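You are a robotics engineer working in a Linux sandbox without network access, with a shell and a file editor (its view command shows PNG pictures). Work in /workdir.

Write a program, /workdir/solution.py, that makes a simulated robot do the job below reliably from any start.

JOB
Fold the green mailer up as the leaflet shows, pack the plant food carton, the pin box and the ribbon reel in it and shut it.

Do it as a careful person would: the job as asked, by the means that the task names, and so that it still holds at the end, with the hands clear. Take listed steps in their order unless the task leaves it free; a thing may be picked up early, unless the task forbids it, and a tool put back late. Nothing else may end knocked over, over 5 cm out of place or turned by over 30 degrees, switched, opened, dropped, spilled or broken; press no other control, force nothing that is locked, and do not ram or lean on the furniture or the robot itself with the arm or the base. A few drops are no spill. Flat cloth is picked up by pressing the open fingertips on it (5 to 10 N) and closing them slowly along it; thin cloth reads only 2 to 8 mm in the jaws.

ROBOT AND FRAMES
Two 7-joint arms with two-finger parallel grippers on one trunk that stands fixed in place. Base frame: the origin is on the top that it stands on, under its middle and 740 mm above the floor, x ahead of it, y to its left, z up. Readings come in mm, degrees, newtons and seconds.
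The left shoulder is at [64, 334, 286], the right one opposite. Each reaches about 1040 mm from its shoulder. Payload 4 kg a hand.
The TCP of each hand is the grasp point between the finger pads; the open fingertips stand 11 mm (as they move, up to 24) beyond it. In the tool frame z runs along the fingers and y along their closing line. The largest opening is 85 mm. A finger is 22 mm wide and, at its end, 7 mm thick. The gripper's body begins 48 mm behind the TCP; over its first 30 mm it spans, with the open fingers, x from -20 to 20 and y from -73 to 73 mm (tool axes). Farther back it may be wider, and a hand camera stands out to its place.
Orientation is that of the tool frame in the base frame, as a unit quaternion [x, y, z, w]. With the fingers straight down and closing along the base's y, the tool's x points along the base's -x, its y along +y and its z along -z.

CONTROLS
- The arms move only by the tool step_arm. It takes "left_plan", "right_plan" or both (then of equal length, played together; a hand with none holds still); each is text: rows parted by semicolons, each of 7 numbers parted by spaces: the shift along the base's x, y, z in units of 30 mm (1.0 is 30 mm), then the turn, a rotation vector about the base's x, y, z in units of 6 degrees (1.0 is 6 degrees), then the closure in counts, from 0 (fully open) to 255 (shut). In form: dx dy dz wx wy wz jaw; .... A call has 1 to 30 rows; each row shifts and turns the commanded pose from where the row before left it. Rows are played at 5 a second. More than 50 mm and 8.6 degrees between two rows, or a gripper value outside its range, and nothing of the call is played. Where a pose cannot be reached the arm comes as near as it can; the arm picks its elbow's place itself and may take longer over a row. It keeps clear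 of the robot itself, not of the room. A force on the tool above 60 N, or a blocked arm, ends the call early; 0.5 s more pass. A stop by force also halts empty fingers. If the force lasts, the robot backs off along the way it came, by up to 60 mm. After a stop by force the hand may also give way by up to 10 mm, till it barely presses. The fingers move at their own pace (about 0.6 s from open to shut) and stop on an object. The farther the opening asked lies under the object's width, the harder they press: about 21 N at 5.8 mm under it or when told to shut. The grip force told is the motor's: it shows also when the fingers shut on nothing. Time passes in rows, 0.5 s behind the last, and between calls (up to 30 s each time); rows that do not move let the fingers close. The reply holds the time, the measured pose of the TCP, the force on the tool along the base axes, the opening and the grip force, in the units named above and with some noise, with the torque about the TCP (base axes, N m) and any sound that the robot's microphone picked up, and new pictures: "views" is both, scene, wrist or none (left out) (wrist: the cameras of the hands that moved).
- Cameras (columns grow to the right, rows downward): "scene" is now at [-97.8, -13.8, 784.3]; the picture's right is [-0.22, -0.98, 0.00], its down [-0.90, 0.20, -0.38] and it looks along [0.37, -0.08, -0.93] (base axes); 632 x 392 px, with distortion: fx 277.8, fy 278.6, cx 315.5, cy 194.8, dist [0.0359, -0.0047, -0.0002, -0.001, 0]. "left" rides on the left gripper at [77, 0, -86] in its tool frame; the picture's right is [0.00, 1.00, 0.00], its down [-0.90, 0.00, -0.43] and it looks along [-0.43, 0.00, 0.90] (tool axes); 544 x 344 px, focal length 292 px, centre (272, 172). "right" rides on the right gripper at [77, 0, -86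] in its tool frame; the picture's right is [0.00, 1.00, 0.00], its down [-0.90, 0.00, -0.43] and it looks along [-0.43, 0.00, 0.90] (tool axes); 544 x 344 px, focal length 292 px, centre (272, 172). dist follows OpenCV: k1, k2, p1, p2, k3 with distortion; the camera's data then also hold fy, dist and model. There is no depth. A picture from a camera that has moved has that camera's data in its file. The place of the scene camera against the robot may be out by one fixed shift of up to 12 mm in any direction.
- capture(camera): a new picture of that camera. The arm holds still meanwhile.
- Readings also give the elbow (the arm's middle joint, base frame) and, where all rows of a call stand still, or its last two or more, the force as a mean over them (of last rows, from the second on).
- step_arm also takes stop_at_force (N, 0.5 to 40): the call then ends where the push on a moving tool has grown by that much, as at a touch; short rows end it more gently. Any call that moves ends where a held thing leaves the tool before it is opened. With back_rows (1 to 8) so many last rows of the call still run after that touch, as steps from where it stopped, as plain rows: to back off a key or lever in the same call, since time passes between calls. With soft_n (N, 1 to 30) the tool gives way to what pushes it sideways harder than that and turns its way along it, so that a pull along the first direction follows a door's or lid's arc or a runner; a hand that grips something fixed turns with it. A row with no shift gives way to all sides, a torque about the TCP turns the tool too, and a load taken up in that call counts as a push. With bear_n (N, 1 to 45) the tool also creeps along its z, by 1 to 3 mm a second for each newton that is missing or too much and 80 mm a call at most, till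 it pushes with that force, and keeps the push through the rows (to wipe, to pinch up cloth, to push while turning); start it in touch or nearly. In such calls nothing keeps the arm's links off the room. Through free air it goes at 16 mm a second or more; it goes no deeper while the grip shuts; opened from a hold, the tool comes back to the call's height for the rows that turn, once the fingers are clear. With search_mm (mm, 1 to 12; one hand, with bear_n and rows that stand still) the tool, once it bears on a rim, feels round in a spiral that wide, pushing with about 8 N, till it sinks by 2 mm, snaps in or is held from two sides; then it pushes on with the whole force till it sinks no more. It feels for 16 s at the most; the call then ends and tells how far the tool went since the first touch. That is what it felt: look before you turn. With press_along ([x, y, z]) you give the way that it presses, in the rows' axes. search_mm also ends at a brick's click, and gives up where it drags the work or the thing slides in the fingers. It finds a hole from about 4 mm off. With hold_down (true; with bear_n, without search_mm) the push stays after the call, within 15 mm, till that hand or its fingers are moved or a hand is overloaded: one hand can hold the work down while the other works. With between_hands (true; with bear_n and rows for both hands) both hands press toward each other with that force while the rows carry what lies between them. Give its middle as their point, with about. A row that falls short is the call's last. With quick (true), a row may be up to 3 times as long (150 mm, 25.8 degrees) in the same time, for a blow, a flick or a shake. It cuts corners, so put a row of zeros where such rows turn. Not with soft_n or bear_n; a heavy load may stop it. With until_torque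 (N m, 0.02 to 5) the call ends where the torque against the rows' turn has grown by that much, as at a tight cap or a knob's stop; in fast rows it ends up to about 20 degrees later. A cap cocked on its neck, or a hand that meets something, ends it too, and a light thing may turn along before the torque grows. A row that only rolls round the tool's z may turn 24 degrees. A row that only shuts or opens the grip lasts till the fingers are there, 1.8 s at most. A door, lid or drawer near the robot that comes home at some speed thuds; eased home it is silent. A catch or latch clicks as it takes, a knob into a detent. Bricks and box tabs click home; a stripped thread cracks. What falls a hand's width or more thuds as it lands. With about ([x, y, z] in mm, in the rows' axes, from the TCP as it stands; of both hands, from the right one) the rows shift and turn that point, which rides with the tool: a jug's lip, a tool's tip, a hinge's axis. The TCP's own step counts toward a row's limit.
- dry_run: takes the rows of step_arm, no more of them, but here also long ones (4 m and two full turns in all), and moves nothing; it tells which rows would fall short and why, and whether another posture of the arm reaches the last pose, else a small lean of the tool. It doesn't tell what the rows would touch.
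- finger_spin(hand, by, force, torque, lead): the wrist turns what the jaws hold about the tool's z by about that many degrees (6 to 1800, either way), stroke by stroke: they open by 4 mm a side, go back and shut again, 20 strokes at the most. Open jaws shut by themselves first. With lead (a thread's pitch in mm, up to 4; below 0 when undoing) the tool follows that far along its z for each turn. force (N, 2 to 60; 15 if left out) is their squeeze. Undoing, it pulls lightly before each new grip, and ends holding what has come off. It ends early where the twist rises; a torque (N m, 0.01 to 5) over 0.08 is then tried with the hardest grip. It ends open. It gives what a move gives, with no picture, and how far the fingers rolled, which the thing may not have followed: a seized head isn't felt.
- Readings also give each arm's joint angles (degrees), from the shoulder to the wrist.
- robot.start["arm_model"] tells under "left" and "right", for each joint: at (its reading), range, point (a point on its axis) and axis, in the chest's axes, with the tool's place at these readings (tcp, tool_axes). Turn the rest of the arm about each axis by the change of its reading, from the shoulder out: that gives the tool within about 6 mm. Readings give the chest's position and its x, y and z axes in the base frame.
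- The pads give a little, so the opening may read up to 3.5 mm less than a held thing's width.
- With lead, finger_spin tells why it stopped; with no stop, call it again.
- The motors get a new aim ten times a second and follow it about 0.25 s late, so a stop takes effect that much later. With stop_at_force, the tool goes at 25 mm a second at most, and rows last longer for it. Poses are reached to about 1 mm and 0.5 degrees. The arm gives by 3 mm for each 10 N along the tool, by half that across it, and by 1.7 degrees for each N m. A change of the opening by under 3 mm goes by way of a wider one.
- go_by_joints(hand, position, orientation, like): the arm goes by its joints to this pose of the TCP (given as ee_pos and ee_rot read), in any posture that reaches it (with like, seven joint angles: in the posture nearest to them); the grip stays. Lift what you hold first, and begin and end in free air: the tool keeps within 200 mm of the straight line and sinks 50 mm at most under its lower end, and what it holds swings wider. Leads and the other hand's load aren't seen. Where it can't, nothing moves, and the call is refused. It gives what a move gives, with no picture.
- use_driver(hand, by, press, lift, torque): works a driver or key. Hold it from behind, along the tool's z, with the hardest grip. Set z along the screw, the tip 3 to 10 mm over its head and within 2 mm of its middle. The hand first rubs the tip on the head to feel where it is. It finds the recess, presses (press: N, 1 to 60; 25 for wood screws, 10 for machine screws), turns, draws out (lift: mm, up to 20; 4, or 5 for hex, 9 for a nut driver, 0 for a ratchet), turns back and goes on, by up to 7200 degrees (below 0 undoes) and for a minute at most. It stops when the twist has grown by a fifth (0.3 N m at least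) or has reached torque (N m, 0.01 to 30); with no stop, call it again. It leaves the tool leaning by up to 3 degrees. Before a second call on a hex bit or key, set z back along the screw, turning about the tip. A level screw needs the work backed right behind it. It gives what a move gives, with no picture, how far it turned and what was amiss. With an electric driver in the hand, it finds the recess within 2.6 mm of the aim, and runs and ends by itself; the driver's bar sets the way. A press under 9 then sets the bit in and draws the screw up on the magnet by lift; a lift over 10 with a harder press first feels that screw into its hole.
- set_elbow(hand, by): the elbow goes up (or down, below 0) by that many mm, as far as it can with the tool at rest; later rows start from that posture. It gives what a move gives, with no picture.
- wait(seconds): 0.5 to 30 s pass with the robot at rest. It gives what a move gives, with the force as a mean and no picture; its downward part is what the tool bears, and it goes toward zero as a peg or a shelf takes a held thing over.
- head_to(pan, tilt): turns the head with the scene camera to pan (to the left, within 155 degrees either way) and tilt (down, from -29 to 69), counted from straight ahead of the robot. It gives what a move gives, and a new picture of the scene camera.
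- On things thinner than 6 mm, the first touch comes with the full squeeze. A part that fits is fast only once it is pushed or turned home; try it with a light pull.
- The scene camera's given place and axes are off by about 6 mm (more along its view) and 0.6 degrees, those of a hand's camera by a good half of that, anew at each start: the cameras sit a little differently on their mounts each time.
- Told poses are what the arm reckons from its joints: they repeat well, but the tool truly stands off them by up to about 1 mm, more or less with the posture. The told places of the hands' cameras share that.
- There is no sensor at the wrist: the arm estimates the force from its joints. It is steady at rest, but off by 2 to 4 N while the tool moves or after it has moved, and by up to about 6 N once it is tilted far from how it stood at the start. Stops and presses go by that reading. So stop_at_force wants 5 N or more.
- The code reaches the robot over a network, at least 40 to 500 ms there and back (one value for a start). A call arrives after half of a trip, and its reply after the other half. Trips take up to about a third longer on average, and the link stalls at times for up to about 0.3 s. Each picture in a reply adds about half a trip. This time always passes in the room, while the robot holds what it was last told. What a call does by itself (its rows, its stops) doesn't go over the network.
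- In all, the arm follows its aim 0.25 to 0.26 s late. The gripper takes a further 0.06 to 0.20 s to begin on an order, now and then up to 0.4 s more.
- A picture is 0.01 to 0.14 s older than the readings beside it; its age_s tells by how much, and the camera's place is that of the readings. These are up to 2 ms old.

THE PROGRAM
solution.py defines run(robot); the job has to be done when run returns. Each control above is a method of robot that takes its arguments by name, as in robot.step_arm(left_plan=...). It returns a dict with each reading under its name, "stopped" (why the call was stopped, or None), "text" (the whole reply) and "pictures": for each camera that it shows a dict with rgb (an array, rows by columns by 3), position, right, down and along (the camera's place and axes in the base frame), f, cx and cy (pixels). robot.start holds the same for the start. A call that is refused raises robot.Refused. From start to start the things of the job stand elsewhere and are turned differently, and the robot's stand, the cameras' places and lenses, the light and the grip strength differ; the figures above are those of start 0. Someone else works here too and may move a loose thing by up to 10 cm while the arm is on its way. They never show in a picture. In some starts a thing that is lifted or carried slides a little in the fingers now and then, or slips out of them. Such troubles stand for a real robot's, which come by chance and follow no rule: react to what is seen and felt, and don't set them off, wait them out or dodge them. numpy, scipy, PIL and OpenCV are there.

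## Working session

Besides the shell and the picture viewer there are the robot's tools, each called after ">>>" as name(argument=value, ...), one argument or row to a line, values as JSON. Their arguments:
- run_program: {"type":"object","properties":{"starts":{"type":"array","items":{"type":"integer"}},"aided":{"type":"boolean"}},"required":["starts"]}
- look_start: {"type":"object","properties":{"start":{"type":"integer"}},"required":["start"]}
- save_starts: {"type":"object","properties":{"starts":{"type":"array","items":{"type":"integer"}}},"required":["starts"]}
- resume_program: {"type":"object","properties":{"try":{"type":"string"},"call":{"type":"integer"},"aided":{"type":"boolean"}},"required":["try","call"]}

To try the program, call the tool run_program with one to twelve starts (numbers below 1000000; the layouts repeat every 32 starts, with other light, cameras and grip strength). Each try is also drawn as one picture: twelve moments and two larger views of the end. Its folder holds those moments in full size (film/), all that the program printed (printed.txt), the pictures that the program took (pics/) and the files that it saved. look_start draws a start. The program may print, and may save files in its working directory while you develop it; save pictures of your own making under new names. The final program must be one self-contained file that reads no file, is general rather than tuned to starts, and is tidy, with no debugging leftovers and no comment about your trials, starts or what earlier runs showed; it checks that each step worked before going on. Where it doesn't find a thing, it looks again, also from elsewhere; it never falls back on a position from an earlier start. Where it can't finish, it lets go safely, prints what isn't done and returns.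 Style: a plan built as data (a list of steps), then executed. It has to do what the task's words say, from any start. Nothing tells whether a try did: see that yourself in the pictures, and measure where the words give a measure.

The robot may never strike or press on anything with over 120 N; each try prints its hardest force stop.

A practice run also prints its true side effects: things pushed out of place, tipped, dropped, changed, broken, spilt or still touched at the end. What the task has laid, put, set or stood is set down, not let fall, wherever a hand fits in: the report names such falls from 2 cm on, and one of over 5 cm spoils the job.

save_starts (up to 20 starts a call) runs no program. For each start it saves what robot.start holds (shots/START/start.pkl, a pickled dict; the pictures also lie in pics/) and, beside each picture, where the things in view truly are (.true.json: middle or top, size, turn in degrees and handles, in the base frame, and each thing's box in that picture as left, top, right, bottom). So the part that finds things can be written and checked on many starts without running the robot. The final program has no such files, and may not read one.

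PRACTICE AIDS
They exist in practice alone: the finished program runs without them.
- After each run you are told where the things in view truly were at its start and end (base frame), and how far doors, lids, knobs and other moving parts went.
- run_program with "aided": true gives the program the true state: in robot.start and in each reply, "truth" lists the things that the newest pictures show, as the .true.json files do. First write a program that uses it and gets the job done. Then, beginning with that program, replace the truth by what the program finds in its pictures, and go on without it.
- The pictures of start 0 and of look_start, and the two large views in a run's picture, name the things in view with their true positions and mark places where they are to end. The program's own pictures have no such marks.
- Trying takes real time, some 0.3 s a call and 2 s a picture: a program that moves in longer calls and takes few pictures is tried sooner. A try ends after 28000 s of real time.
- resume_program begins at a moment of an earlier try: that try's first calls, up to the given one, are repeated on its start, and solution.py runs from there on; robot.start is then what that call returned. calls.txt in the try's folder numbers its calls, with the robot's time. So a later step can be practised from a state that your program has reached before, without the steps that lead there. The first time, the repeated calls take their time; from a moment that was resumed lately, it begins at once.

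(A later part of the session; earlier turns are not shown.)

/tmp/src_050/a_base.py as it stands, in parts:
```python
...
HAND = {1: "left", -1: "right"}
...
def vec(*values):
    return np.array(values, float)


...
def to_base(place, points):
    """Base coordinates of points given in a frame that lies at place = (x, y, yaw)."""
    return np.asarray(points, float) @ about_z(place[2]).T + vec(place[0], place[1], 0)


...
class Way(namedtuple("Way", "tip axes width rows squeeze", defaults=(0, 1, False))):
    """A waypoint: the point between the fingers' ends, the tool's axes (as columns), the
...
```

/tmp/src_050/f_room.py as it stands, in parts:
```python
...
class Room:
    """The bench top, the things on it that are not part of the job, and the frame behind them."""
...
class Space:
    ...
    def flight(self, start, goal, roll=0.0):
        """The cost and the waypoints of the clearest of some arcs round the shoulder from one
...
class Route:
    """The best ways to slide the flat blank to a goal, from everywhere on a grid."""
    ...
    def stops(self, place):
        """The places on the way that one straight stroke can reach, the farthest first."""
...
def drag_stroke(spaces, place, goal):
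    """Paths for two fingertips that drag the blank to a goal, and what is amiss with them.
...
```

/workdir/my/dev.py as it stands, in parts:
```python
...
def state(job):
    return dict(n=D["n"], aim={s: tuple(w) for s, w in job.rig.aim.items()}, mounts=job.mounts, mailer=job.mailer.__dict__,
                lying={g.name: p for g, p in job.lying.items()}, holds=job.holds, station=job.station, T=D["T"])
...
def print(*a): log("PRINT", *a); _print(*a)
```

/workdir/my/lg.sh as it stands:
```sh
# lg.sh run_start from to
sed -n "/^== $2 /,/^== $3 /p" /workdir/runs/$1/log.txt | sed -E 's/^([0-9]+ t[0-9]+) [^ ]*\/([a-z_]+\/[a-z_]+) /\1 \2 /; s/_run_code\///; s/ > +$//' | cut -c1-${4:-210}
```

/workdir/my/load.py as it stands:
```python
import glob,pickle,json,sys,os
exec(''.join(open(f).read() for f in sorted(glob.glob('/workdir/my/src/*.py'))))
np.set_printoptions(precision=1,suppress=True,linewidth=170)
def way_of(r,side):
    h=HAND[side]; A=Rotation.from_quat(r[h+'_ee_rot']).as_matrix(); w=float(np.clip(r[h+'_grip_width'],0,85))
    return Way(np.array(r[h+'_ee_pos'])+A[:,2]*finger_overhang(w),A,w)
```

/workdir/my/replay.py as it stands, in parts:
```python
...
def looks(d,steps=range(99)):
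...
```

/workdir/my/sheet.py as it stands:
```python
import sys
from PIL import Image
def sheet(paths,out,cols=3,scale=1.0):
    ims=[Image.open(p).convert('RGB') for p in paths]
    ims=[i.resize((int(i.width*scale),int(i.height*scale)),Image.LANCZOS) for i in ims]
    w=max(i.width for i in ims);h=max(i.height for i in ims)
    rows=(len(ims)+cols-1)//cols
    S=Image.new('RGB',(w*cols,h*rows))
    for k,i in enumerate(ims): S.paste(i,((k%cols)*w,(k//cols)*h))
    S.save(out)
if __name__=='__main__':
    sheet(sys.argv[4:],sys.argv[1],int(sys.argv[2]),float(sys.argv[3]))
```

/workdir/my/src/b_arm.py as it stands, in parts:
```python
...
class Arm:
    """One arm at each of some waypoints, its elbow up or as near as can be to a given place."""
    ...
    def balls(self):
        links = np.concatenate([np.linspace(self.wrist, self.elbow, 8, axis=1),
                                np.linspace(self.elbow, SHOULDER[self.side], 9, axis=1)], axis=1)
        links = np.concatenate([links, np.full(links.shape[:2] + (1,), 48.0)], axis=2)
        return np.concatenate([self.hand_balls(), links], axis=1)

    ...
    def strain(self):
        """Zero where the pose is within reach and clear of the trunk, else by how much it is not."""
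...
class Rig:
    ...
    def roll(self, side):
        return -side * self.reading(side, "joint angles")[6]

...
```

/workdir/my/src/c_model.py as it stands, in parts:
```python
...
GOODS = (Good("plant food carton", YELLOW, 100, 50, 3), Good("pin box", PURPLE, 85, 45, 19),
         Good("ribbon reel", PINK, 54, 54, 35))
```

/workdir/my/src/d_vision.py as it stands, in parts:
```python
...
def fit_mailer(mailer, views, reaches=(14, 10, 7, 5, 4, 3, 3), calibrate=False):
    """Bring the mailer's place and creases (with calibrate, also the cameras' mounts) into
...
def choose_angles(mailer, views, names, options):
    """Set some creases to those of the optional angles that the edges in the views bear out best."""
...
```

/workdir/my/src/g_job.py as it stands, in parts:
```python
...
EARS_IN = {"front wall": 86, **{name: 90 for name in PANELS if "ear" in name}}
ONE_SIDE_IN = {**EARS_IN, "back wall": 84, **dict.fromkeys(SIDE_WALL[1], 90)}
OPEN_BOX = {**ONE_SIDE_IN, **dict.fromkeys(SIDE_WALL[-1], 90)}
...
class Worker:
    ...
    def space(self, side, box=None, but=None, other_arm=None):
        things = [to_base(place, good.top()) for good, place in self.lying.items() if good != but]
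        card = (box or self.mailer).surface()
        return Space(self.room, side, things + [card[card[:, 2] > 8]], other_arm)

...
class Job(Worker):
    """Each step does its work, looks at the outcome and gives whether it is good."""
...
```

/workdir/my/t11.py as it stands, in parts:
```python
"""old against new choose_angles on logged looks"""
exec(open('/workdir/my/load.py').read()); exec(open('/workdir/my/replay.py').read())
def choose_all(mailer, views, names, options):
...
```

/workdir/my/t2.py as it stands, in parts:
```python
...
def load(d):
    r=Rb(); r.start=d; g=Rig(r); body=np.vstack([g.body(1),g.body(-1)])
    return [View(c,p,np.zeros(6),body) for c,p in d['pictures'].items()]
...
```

View /tmp/a.png

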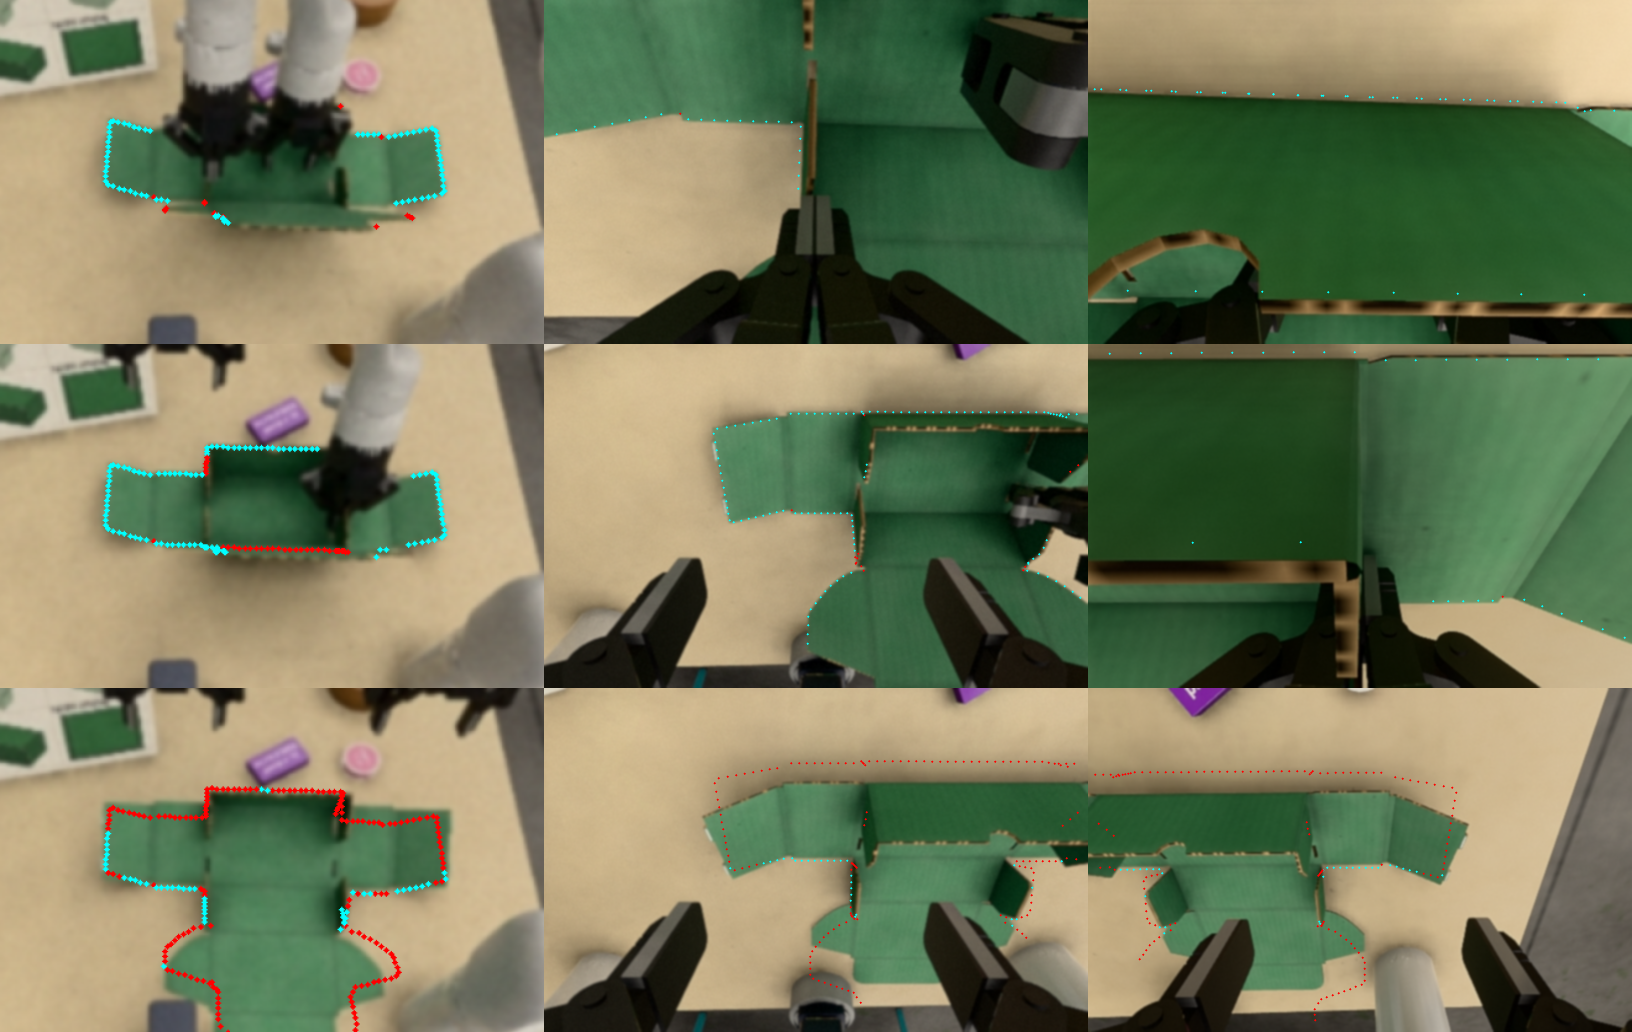

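```bash
cd /workdir && cat > /tmp/t.py <<'E'
exec(open('/workdir/my/load.py').read()); exec(open('/workdir/my/replay.py').read())
o=[]
for d in sorted(glob.glob('/workdir/runs/0[45][019]_*')):
  try:
    for step,n,m,t,V in looks(d,[12]):
        if t['back wall']<50: continue
        k=deepcopy(m); choose_angles(k,V,['back wall'],range(0,100,7)); c=k['back wall']; fit_mailer(k,V); o.append(f"{d[-11:].replace('start','')}:{t['back wall']:.0f}/{c:.0f}/{k['back wall']:.0f}")
  except Exception as e: pass
print(' '.join(o))
E
OMP_NUM_THREADS=1 python3 /tmp/t.py; sh my/lg.sh 051_start19 13 14 220 | cut -c1-220 | head -30
```

```text
/049_0:84/84/84 /049_0:86/84/86 /049_1:84/84/84 /049_1:86/84/87 049_17:84/84/84 049_17:85/84/85 049_19:86/84/85 049_19:87/84/87 049_21:84/77/78 049_21:85/84/86 049_26:82/84/85 049_26:84/84/84 049_29:78/70/68 049_29:79/77/79 049_29:87/77/77 049_29:88/91/87 /049_3:86/84/86 /049_3:87/84/86 /049_4:85/77/77 /049_4:86/84/85 /049_6:82/77/77 /049_6:88/84/86 /049_6:88/77/77 /049_6:89/84/89 /049_7:83/70/70 /049_7:84/84/84 /049_9:84/84/84 /049_9:85/84/85 /050_0:85/70/71 /050_0:86/84/86 050_12:83/84/84 050_12:75/77/75 050_12:87/84/86 050_12:88/91/88 050_14:85/84/85 050_14:86/84/86 050_15:83/84/84 050_15:84/84/84 050_19:86/84/85 050_19:87/84/87 /050_2:84/84/84 /050_2:86/84/85 050_21:84/70/71 050_21:85/84/85 050_26:85/77/76 050_26:86/84/85 /050_5:85/84/85 /050_5:86/84/86 /050_6:85/77/77 /050_6:88/84/86 /050_6:89/91/89 /050_9:84/84/84 /050_9:86/84/86 /051_0:85/84/86 051_10:85/84/85 051_14:83/84/84 051_15:61/70/70 051_15:65/63/65 051_19:86/84/86 051_19:90/91/88 /051_2:83/84/83 /051_2:88/91/86 051_21:84/84/84 051_21:87/77/77 051_21:90/91/90 051_23:85/77/77 051_25:85/84/84 051_25:86/84/87 051_26:85/84/83 051_26:89/91/89 /051_3:86/84/85 /051_6:85/84/84
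== 13 roll the first side wall in (call 169, cpu 11)
170 t279 travel/fly | l (246,8,104) F(-1,0,0) w0 | (r F(-3,1,30))
171 t280 travel/fly | l J (0,0,0) q(13,27,-1,122,-37,50,18) like(15,0,-37,18) | (r F(-2,1,30))
172 t285 fold_side | l (95,8,83) F(0,0,2) w76 | (r F(-2,1,29)) >  LWT=10 LIW=60 LOW=87  
173 t286 fold_side | l (70,8,70) F(3,0,2) w59 | (r F(-2,1,30)) >  LWT=13 LIW=76 LOW=90  
174 t287 fold_side | l (69,8,48) F(0,0,1) w57 | (r F(-2,1,30)) >  LIW=105 LWT=11  
175 t289 fold_side | l (88,7,25) F(-1,0,8) w15 | (r F(-2,1,30)) >  [90.4 45.8 126.2 tabX 78.7 z 7.9]  
176 t291 fold_side | l (91,8,25) F(2,1,1) w10 (9.6 g14) | (r F(-2,1,30)) >  [90.4 55.7 123.0 tabX 85.8 z 6.4]  
177 t292 fold_side/pinch_lightly | l (90,8,25) F(4,0,1) w10 (10.5 g6) | (r F(-2,0,29)) >  [90.4 56.5 121.5 tabX 85.0 z 6.3]  
178 t295 fold_side | l (89,4,12) F(6,0,3) w10 (9.9 g5) >  [89.6 85.7 93.9 tabX 85.8 z 3.1] stopped in row 10 (left hand): the held thing left the tool; the commanded pose is now the measured one {'heard': 'click, click'}
179 t296 fold_side/after_stop | r (-91,26,5) F(-9,1,34) w3
180 t299 fold_side | l (88,-22,100) F(1,-1,0) w30 | (r F(-8,1,35)) >  [89.6 85.3 94.1 tabX 85.5 z 3.1]  
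181 t300 travel/fly | l (134,-45,215) F(1,0,0) w85 | (r F(-8,1,34)) >  [89.6 85.3 94.1 tabX 85.5 z 3.1]  
  FIT 0.90 (307,-141,91) err[-1.0, -0.8, 0.5] LFE=93/90 LWT=91/85
185 t302 travel/fly | l (86,-20,103) F(2,-1,1) w0 | (r F(-8,1,35)) >  [89.6 85.3 94.1 tabX 85.5 z 3.1]  
186 t304 fold_side/seat_sides | l (85,-21,74) F(0,0,11) w0 | (r F(-8,1,34)) >  [90.2 85.3 94.1 tabX 85.5 z 3.1]  
187 t305 seat_sides/press | l (85,-21,73) F(2,1,19) w0 | (r F(-8,1,34)) >  [90.4 88.0 92.4 tabX 86.7 z 2.7]  
188 t306 seat_sides/press | l (84,-21,72) F(3,2,26) w0 | (r F(-8,1,34)) >  [90.4 94.0 86.3 tabX 86.6 z 2.0]  
189 t307 seat_sides/press | l (79,-21,68) F(0,1,4) w12 (12.1 g2) >  [89.6 93.6 85.8 tabX 85.5 z 2.1] stopped in row 2 (left hand): the force on the tool passed its limit at 60 N (the readings are from after the stop); th
PRINT roll the first side wall in: stopped in row 2 (left hand): the force on the tool passed its limit at 60 N (the readings are from after the stop); the commanded pose is now the measured one
190 t310 recover | l (81,-50,137) F(0,0,1) w22 >  @gre=307,-137,2,92,0  
191 t311 travel/fly | l (136,-46,213) F(0,-1,0) w85
  FIT 0.82 (306,-139,92) err[-0.2, -0.8, 0.1] LFE=93/90 LWT=89/93 LIW=93/86 RBE=90/87
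195 t313 keep_hold/press | r (-90,26,5) F(-1,0,14) w3
196 t314 keep_hold/press | r (-90,26,5) F(-2,0,28) w3
197 t315 travel/fly | l (88,-21,102) F(1,0,0) w0 | (r F(-2,0,28)) >  [89.6 93.3 86.1 tabX 85.5 z 2.2]  
198 t317 fold_side/seat_sides | l (87,-20,74) F(2,2,12) w0 | (r F(-2,0,28)) >  [90.3 93.3 86.1 tabX 85.5 z 2.1]  
199 t318 seat_sides/press | l (87,-20,74) F(5,3,22) w0 | (r F(-2,0,27)) >  [90.4 94.0 86.1 tabX 86.3 z 2.0]  
200 t319 seat_sides/press | l (87,-20,74) F(8,5,32) w0 | (r F(-2,0,27)) >  [90.4 94.0 86.0 tabX 86.2 z 2.0]  
201 t320 seat_sides/press | l (87,-20,73) F(9,6,37) w0 | (r F(-2,0,27)) >  [90.4 94.1 86.0 tabX 86.3 z 2.0]  
```

```bash
cd /workdir && sh my/lg.sh 051_start26 0 5 200 | cut -c1-200 | grep -v " J " | head -90
```

```text
== 0 look the bench over (call 0, cpu 0)
1 t2 _run_module_as_main/_run_code
2 t7 travel/fly | l (290,240,371) F(1,3,-1) w85 | r (411,-450,369) F(-1,1,-1) w85 >  @env=226,297,40,-51,0  
5 t12 survey
  FIT 0.95 (198,-446,295) err[-4.8, -2.5, 0.1] 
== 1 make room on the bench (call 7, cpu 9)
8 t21 clear_bench/find
  GOOD plant food carton (20,-125,54) (15,-127,-122)
  GOOD pin box (513,-596,5) (519,-592,4)
  GOOD ribbon reel (515,-452,0) (521,-448,144)
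11 DRY every row is in reach
12 t32 travel/fly | l (-366,-25,114) F(-2,0,1) w80
  GOOD plant food carton (11,-132,58) (15,-127,-122)
15 t35 pick/close_in | l (-364,-36,27) F(-1,1,0) w80
  GOOD plant food carton (12,-131,58) (15,-127,-122)
  GRASP plant food carton left (11,-132,4) (-96,464,4,0,0,-26)
17 t36 close_on/close_on | l (-364,-36,4) F(-1,-1,1) w80
18 t38 close_on/close_on | l (-364,-36,29) F(0,0,-2) w50 >  @pla=14,-127,34,-122,0  
19 t45 travel/fly | l (-499,456,95) F(0,-1,-1) w50 >  @pla=400,206,100,-100,0  
20 t46 travel/fly | l (-499,457,35) F(0,0,1) w50 >  @pla=401,206,40,-100,0  
21 t47 park/transfer | l (-499,456,19) F(0,1,0) w50 >  @pla=400,206,25,-99,0  
22 t48 transfer/put | l (-498,457,3) F(-1,0,3) w50 >  @pla=401,205,8,-99,0  
23 t51 put/release | l (-499,456,37) F(-1,-1,0) w58
24 t52 clear_bench/park | l (-499,457,112) F(0,0,-1) w78
  GOOD plant food carton (400,199,80) (401,206,-99)
== 2 slide the blank to the middle (call 25, cpu 14)
  FIT 0.96 (198,-446,295) err[-4.6, -2.6, 0.1] 
27 t58 travel/fly | l (-110,98,53) F(-3,0,1) w0 | r (70,45,53) F(-2,0,0) w0 >  @gre=150,-499,2,-87,0 @rib=520,-458,8,139,0  
28 t64 slide_blank/drag | l (-161,38,68) F(-2,0,0) w0 | r (23,79,67) F(-2,-1,-1) w0 >  @gre=154,-476,2,-83,0  
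  FIT 0.84 (149,-480,277) err[-5.3, -4.0, -0.0] 
30 t67 travel/fly | l (-150,9,52) F(-1,0,0) w0 | r (70,62,53) F(-2,-1,-3) w0
31 t73 slide_blank/drag | l (-227,73,7) F(1,-2,5) w0 | r (-1,53,6) F(3,3,9) w0 >  @gre=148,-404,2,-97,0  
32 t74 slide_blank/drag | l (-229,74,67) F(-2,1,0) w0 | r (-4,51,67) F(-2,0,-1) w0
  FIT 0.85 (143,-406,262) err[-4.1, -3.1, 0.1] 
34 t76 travel/fly | l (-130,-27,53) F(-2,-1,0) w0 | r (-31,153,52) F(0,-2,1) w0
35 t83 slide_blank/drag | l (-211,28,7) F(0,-3,5) w0 | r (-15,84,6) F(0,3,10) w0 >  @gre=111,-335,2,-125,0  
36 t87 slide_blank/drag | l (-235,75,68) F(-1,-1,-1) w0 | r (-35,27,67) F(-1,0,-2) w0 >  @gre=100,-275,2,-145,0  
  FIT 0.90 (95,-281,215) err[-5.5, -6.0, 0.2] 
38 t90 travel/fly | l (-28,10,53) F(-1,-2,0) w0 | r (-69,171,52) F(-1,-1,-1) w0
39 t96 slide_blank/drag | l (-125,7,7) F(1,-3,4) w0 | r (-18,134,6) F(-3,4,9) w0 >  @gre=123,-211,2,-176,0  
40 t99 slide_blank/drag | l (-148,18,67) F(-2,-1,0) w0 | r (-8,108,67) F(-2,-1,0) w0 >  @gre=138,-190,2,174,0  
  FIT 0.95 (133,-194,174) err[-5.4, -4.0, 0.3] 
42 t101 travel/fly | l (51,-64,53) F(-1,-1,0) w0
44 t105 travel/fly | r (-68,45,51) F(0,-1,-1) w0
45 t111 slide_blank/drag | l (-40,-109,7) F(4,-1,6) w0 | r (-56,50,6) F(-3,2,10) w0 >  @gre=143,-178,2,162,0  
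46 t116 slide_blank/drag | l (-117,-117,67) F(1,-2,0) w0 | r (-36,23,67) F(0,-1,-1) w0 >  @gre=158,-149,2,145,0  
  FIT 0.95 (154,-153,145) err[-4.3, -3.7, -0.3] 
48 t120 travel/fly | l (110,26,52) F(1,-2,0) w0
49 t121 travel/fly | r (-51,63,53) F(2,0,2) w0
50 t128 slide_blank/drag | l (99,-78,7) F(2,1,6) w0 | r (-11,41,7) F(-4,0,10) w0 >  @gre=171,-116,2,126,0  
51 t135 slide_blank/drag | l (63,-176,6) F(4,3,7) w0 | r (62,-14,6) F(-4,3,13) w0 >  @gre=177,-70,2,102,0  
52 t137 slide_blank/drag | l (60,-180,68) F(0,-1,0) w0 | r (66,-16,67) F(1,-2,-2) w0 >  @gre=177,-68,2,101,0  
  FIT 0.92 (174,-73,100) err[-2.8, -4.7, -0.6] 
54 t139 travel/fly | l (50,-27,52) F(3,-1,0) w0 | r (-50,99,52) F(2,1,0) w0
57 t146 slide_blank/drag | l (31,-52,68) F(2,0,0) w0 | r (-72,72,67) F(-1,2,0) w0 >  @gre=199,-79,2,101,0  
  FIT 0.94 (195,-85,101) err[-3.8, -5.6, -0.1] 
59 t149 travel/fly | l (136,-45,214) F(1,0,1) w85 | r (-135,-45,215) F(0,0,0) w85
66 t157 travel/fly | l (135,-45,215) F(0,-1,1) w85 | r (-135,-46,215) F(1,0,1) w85
  FIT 0.96 (199,-80,101) err[0.2, -0.7, 0.1] 
== 3 fold the front wall up (call 70, cpu 20)
71 t161 travel/fly | l (66,33,110) F(1,0,0) w60
72 t166 keep_hold/take_hold | l (66,32,15) F(1,0,1) w60
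73 t167 keep_hold/take_hold | l (65,32,3) F(3,0,17) w62
74 t168 keep_hold/press | l (65,32,2) F(4,1,27) w63
75 t170 keep_hold/press | l (64,32,2) F(5,2,34) w63
76 t172 travel/fly | (l F(5,2,34)) | r (-22,-144,100) F(2,2,2) w0
77 t175 bend/lift | (l F(5,2,34)) | r (-22,-136,-1) F(-2,-3,1) w0
78 t177 bend/lift | (l F(5,3,34)) | r (-22,-98,54) F(-1,-5,4) w0 >  FW=63  
79 t182 fold_front_wall/bend | (l F(6,3,34)) | r (-66,-22,32) F(-1,-4,14) w0 >  RFE=-14 FW=143 LFE=-14  
80 t189 fold_front_wall/bend | (l F(5,3,34)) | r (-66,-19,30) F(-2,-4,8) w0 >  RFE=-26 FW=146 LFE=-26  
81 t190 fold_front_wall/bend | (l F(5,3,34)) | r (-66,-19,30) F(-2,-4,8) w0
82 t192 fold_front_wall/bend | (l F(5,3,34)) | r (-71,-85,91) F(-1,0,-1) w0 >  RFE=-11 LFE=-11 FW=86  
83 t194 travel/fly | (l F(5,3,34)) | r (-135,-44,215) F(3,1,2) w85
  FIT 0.95 (197,-81,100) err[-0.6, -1.3, -0.5] 
== 4 fold the first front ear in (call 86, cpu 21)
87 t196 travel/fly | r (-132,-115,113) F(1,1,2) w0 >  @gre=198,-81,2,101,0 stopped in row 5 (right hand): the force on the tool passed its limit at 60 N (the readings are from after the stop); the com
PRINT fold the first front ear in: stopped in row 5 (right hand): the force on the tool passed its limit at 60 N (the readings are from after the stop); the commanded pose is now the measured one
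88 t198 recover | r (-132,-120,142) F(-1,1,-3) w10 (10.0 g0)
89 t199 travel/fly | r (-134,-45,215) F(0,-2,0) w85
  FIT 0.95 (197,-81,101) err[-0.6, -0.9, -0.5] 
93 t201 keep_hold/press | l (62,30,3) F(0,1,13) w61
94 t203 keep_hold/press | l (62,30,2) F(3,1,24) w63
95 t204 keep_hold/press | l (62,30,2) F(3,2,35) w64
96 t206 travel/fly | (l F(3,2,35)) | r (-131,-128,109) F(0,2,16) w0
97 t207 fold_front_ear | r (-130,-147,99) F(1,1,-1) w6 >  stopped in row 4 (right hand): the force on the tool passed its limit at 100 N (the readings are from after the stop); the commanded pose is n
PRINT fold the first front ear in: stopped in row 4 (right hand): the force on the tool passed its limit at 100 N (the readings are from after the stop); the commanded pose is now the measured one
98 t209 recover | r (-129,-144,144) F(0,1,1) w16
99 t211 travel/fly | r (-135,-43,216) F(0,-1,1) w85
  FIT 0.95 (197,-80,101) err[-0.8, -0.4, -0.4] 
103 t213 keep_hold/press | l (59,30,2) F(1,0,13) w61
```

View /workdir/runs/051_start26/film.png

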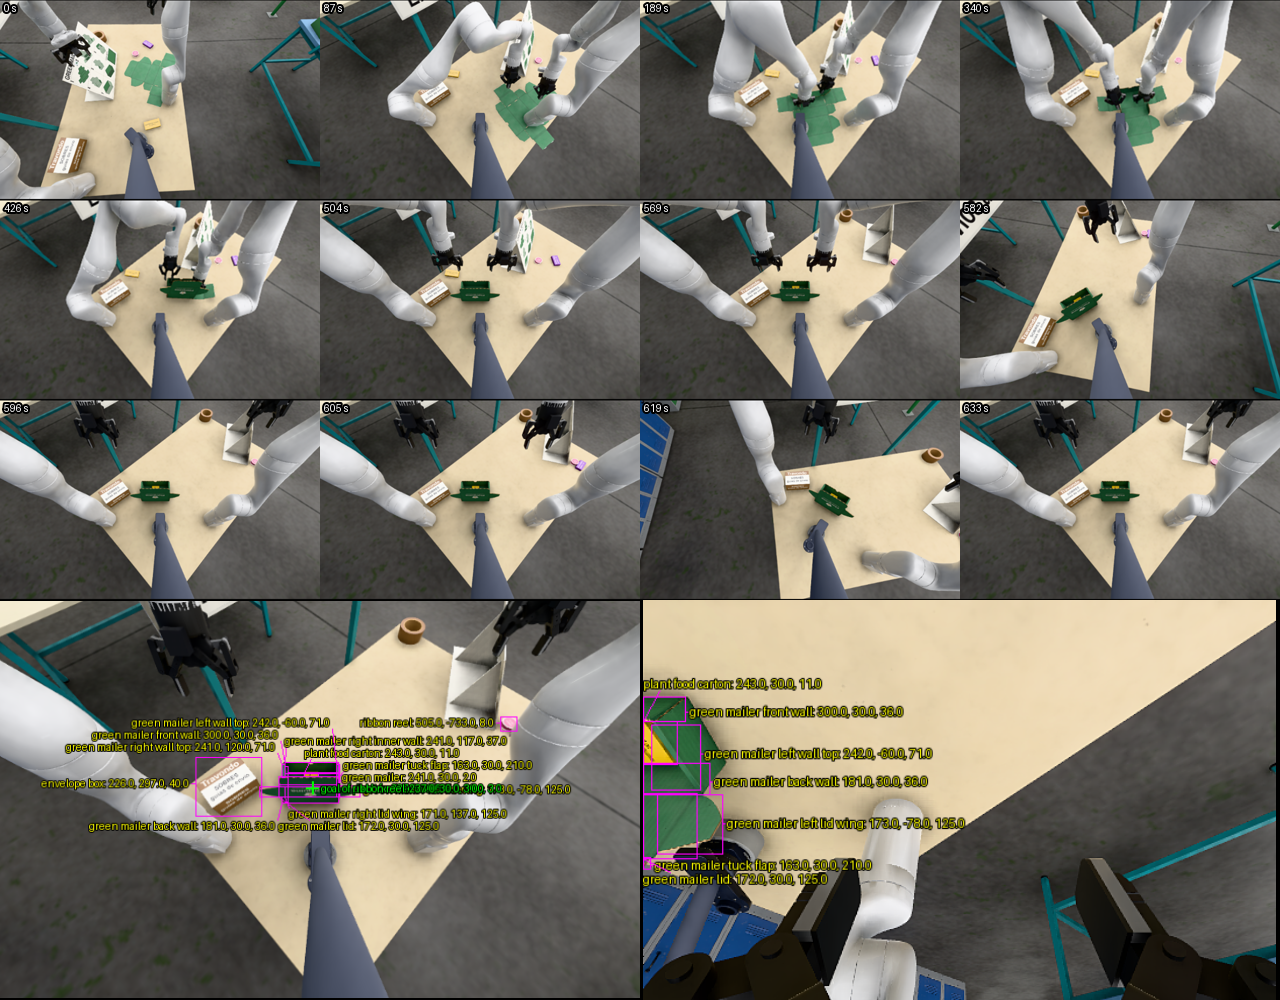

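```bash
cd /workdir && grep -n "@lea" runs/051_start26/log.txt | cut -c1-200 | head -20; grep -c "@lea" runs/051_start21/log.txt; grep "@lea" runs/051_start21/log.txt | cut -c1-160; ls runs/051_start26/film; python3 my/sheet.py /tmp/a.png 2 1.2 runs/051_start26/pics/00[1-5]*scene.png $(ls runs/051_start26/pics/*scene.png | sed -n '6,7p') ; OMP_NUM_THREADS=1 python3 my/t10.py '051_start2[16]'
```

```text
293:323 t551 /transfer/pick/close_in/travel/fly | r (-625,-288,150) F(14,-1,52) w74 >  @pin=472,-769,8,-40,0 @rib=505,-732,8,23,0 @lea=734,-662,133,-14,0  
2
268 t535 run_code/carry/go_aside/travel/fly | r (-318,-70,369) F(-1,-1,-2) w85 >  @lea=578,-92,133,-49,0  
339 t664 _run_code/pack/transfer/travel/fly | r (-62,-134,95) F(-1,0,0) w44 >  @pin=378,-32,100,-163,0 @lea=585,-83,133,-49,0  
00_0s.png
01_87s.png
02_189s.png
03_340s.png
04_426s.png
05_504s.png
06_569s.png
07_582s.png
08_596s.png
09_605s.png
10_619s.png
11_633s.png
051_start26 | worst 11 at [120.  76. 236.] [ 690. -166.  236.] | worst 14 at [-150.   97.  265.] [507.  34. 265.]
051_start21 | worst 22 at [-210.  -96.    0.] [359.  -8.   0.] | worst 12 at [-30.  76. 236.] [607. -23. 236.]
```

View /tmp/a.png

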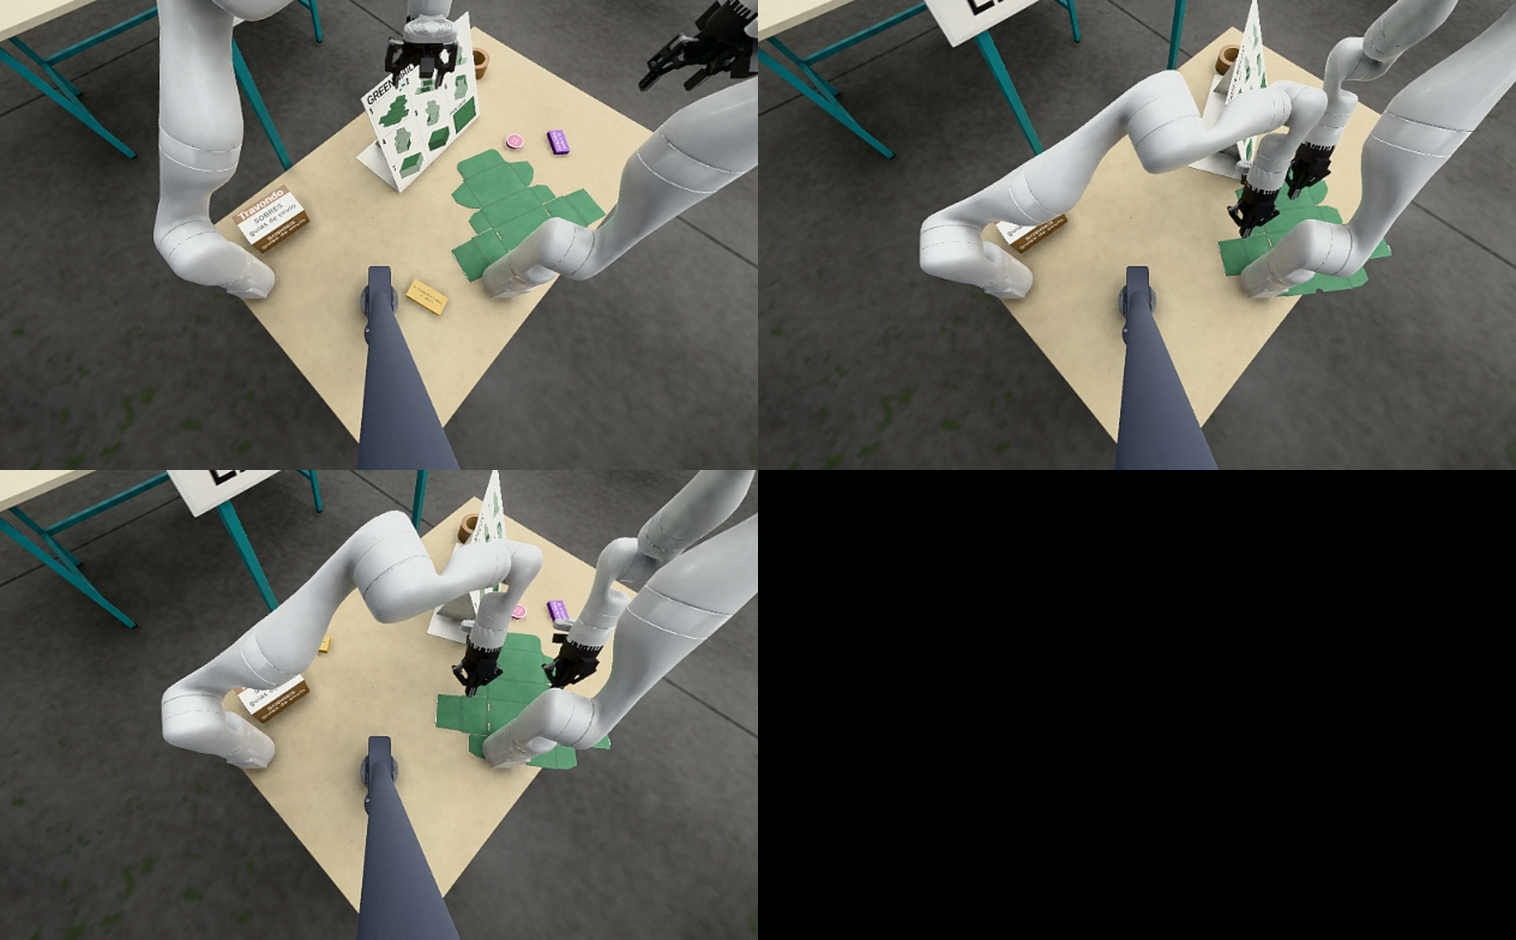

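```bash
cd /workdir && cat > my/st.py <<'E'
"""exec after load.py: job_at(run, step) -> Job with the logged state"""
def job_at(run, step):
    S=pickle.load(open(f'/workdir/runs/{run}/state.pkl','rb')); s=pickle.loads(S['states'][step]); r={}
    for n,x in S['arm']:
        if n<=max(s['n'],1): r.update(x)
    class Rb: start=r
    job=Job(Rb); job.rig.aim={k:Way(*w) for k,w in s['aim'].items()}; job.mailer.__dict__=s['mailer']; job.mounts,job.holds,job.station=s['mounts'],s['holds'],s['station']
    job.lying={g:s['lying'][g.name] for g in GOODS if g.name in s['lying']}; job.room=Room.__new__(Room); job.room.__dict__,job.stations,job.busy=S['common']; job.T=s['T']
    return job
E
cat > /tmp/t.py <<'E'
exec(open('/workdir/my/load.py').read()); exec(open('/workdir/my/st.py').read())
job=job_at('051_start26',2); job.route=Route(job.room,job.stations['middle']); print(job.stations, job.room.back)
spaces={s:job.space(s) for s in HAND}; stop=job.route.stops(job.mailer.place)[::2]
for st in stop:
    amiss,paths=drag_stroke(spaces,job.mailer.place,st); print(amiss,[paths[s][0].tip.round() for s in HAND])
    if amiss<4: break
goal=Way(to_base(job.mailer.place,vec(-110,98,53)),paths[1][0].axes); sp=spaces[1]; oc=sp.cost
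def cost(p):
    c=oc(p); a=Arm(1,p); b=a.balls(); n,o=job.room.back
    print(len(p),'z',round(max(w.tip[2] for w in p)),'sum',c.sum().round(),'strain',a.strain().max().round(),'pts',(sp.tree.query(b[...,:3])[0]-b[...,3]).min().round(),'back',(o-10-b[...,:3]@n-b[...,3]).min().round()); return c
sp.cost=cost; print(sp.flight(job.rig.aim[1],goal,job.rig.roll(1))[0])
E
OMP_NUM_THREADS=1 python3 /tmp/t.py; python3 my/sheet.py /tmp/a.png 2 1.2 $(ls runs/051_start26/pics/*scene.png | sed -n '3,6p')
```

```text
{'middle': array([198. , -84. , 101.2]), 'gap': array([ 260., -143.,   88.]), 'packing': array([240.,  32.,  90.])} (array([0.7, 0.7, 0. ]), np.float64(502.0458146424487))
158.80054258535085 [array([ 306., -273.,    8.]), array([ 383., -436.,    8.])]
4.357500708899419 [array([ 241., -304.,    8.]), array([ 269., -490.,    8.])]
13 z 108 sum 791.0 strain 0.0 pts -38.0 back 14.0
13 z 108 sum 235.0 strain 0.0 pts -20.0 back 20.0
13 z 108 sum 869.0 strain 0.0 pts -38.0 back 8.0
15 z 112 sum 656.0 strain 8.0 pts -38.0 back 14.0
15 z 112 sum 96.0 strain 8.0 pts -11.0 back 20.0
15 z 112 sum 795.0 strain 8.0 pts -39.0 back 8.0
18 z 172 sum 441.0 strain 21.0 pts -16.0 back 16.0
18 z 172 sum 207.0 strain 21.0 pts 12.0 back 17.0
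18 z 172 sum 619.0 strain 21.0 pts -23.0 back 10.0
21 z 242 sum 1143.0 strain 47.0 pts -7.0 back 17.0
21 z 242 sum 888.0 strain 47.0 pts 32.0 back 17.0
21 z 242 sum 1834.0 strain 47.0 pts -8.0 back 11.0
25 z 332 sum 3965.0 strain 88.0 pts 43.0 back 17.0
25 z 332 sum 3180.0 strain 88.0 pts 43.0 back 17.0
25 z 332 sum 6043.0 strain 88.0 pts 43.0 back 11.0
96.21089195839379
```

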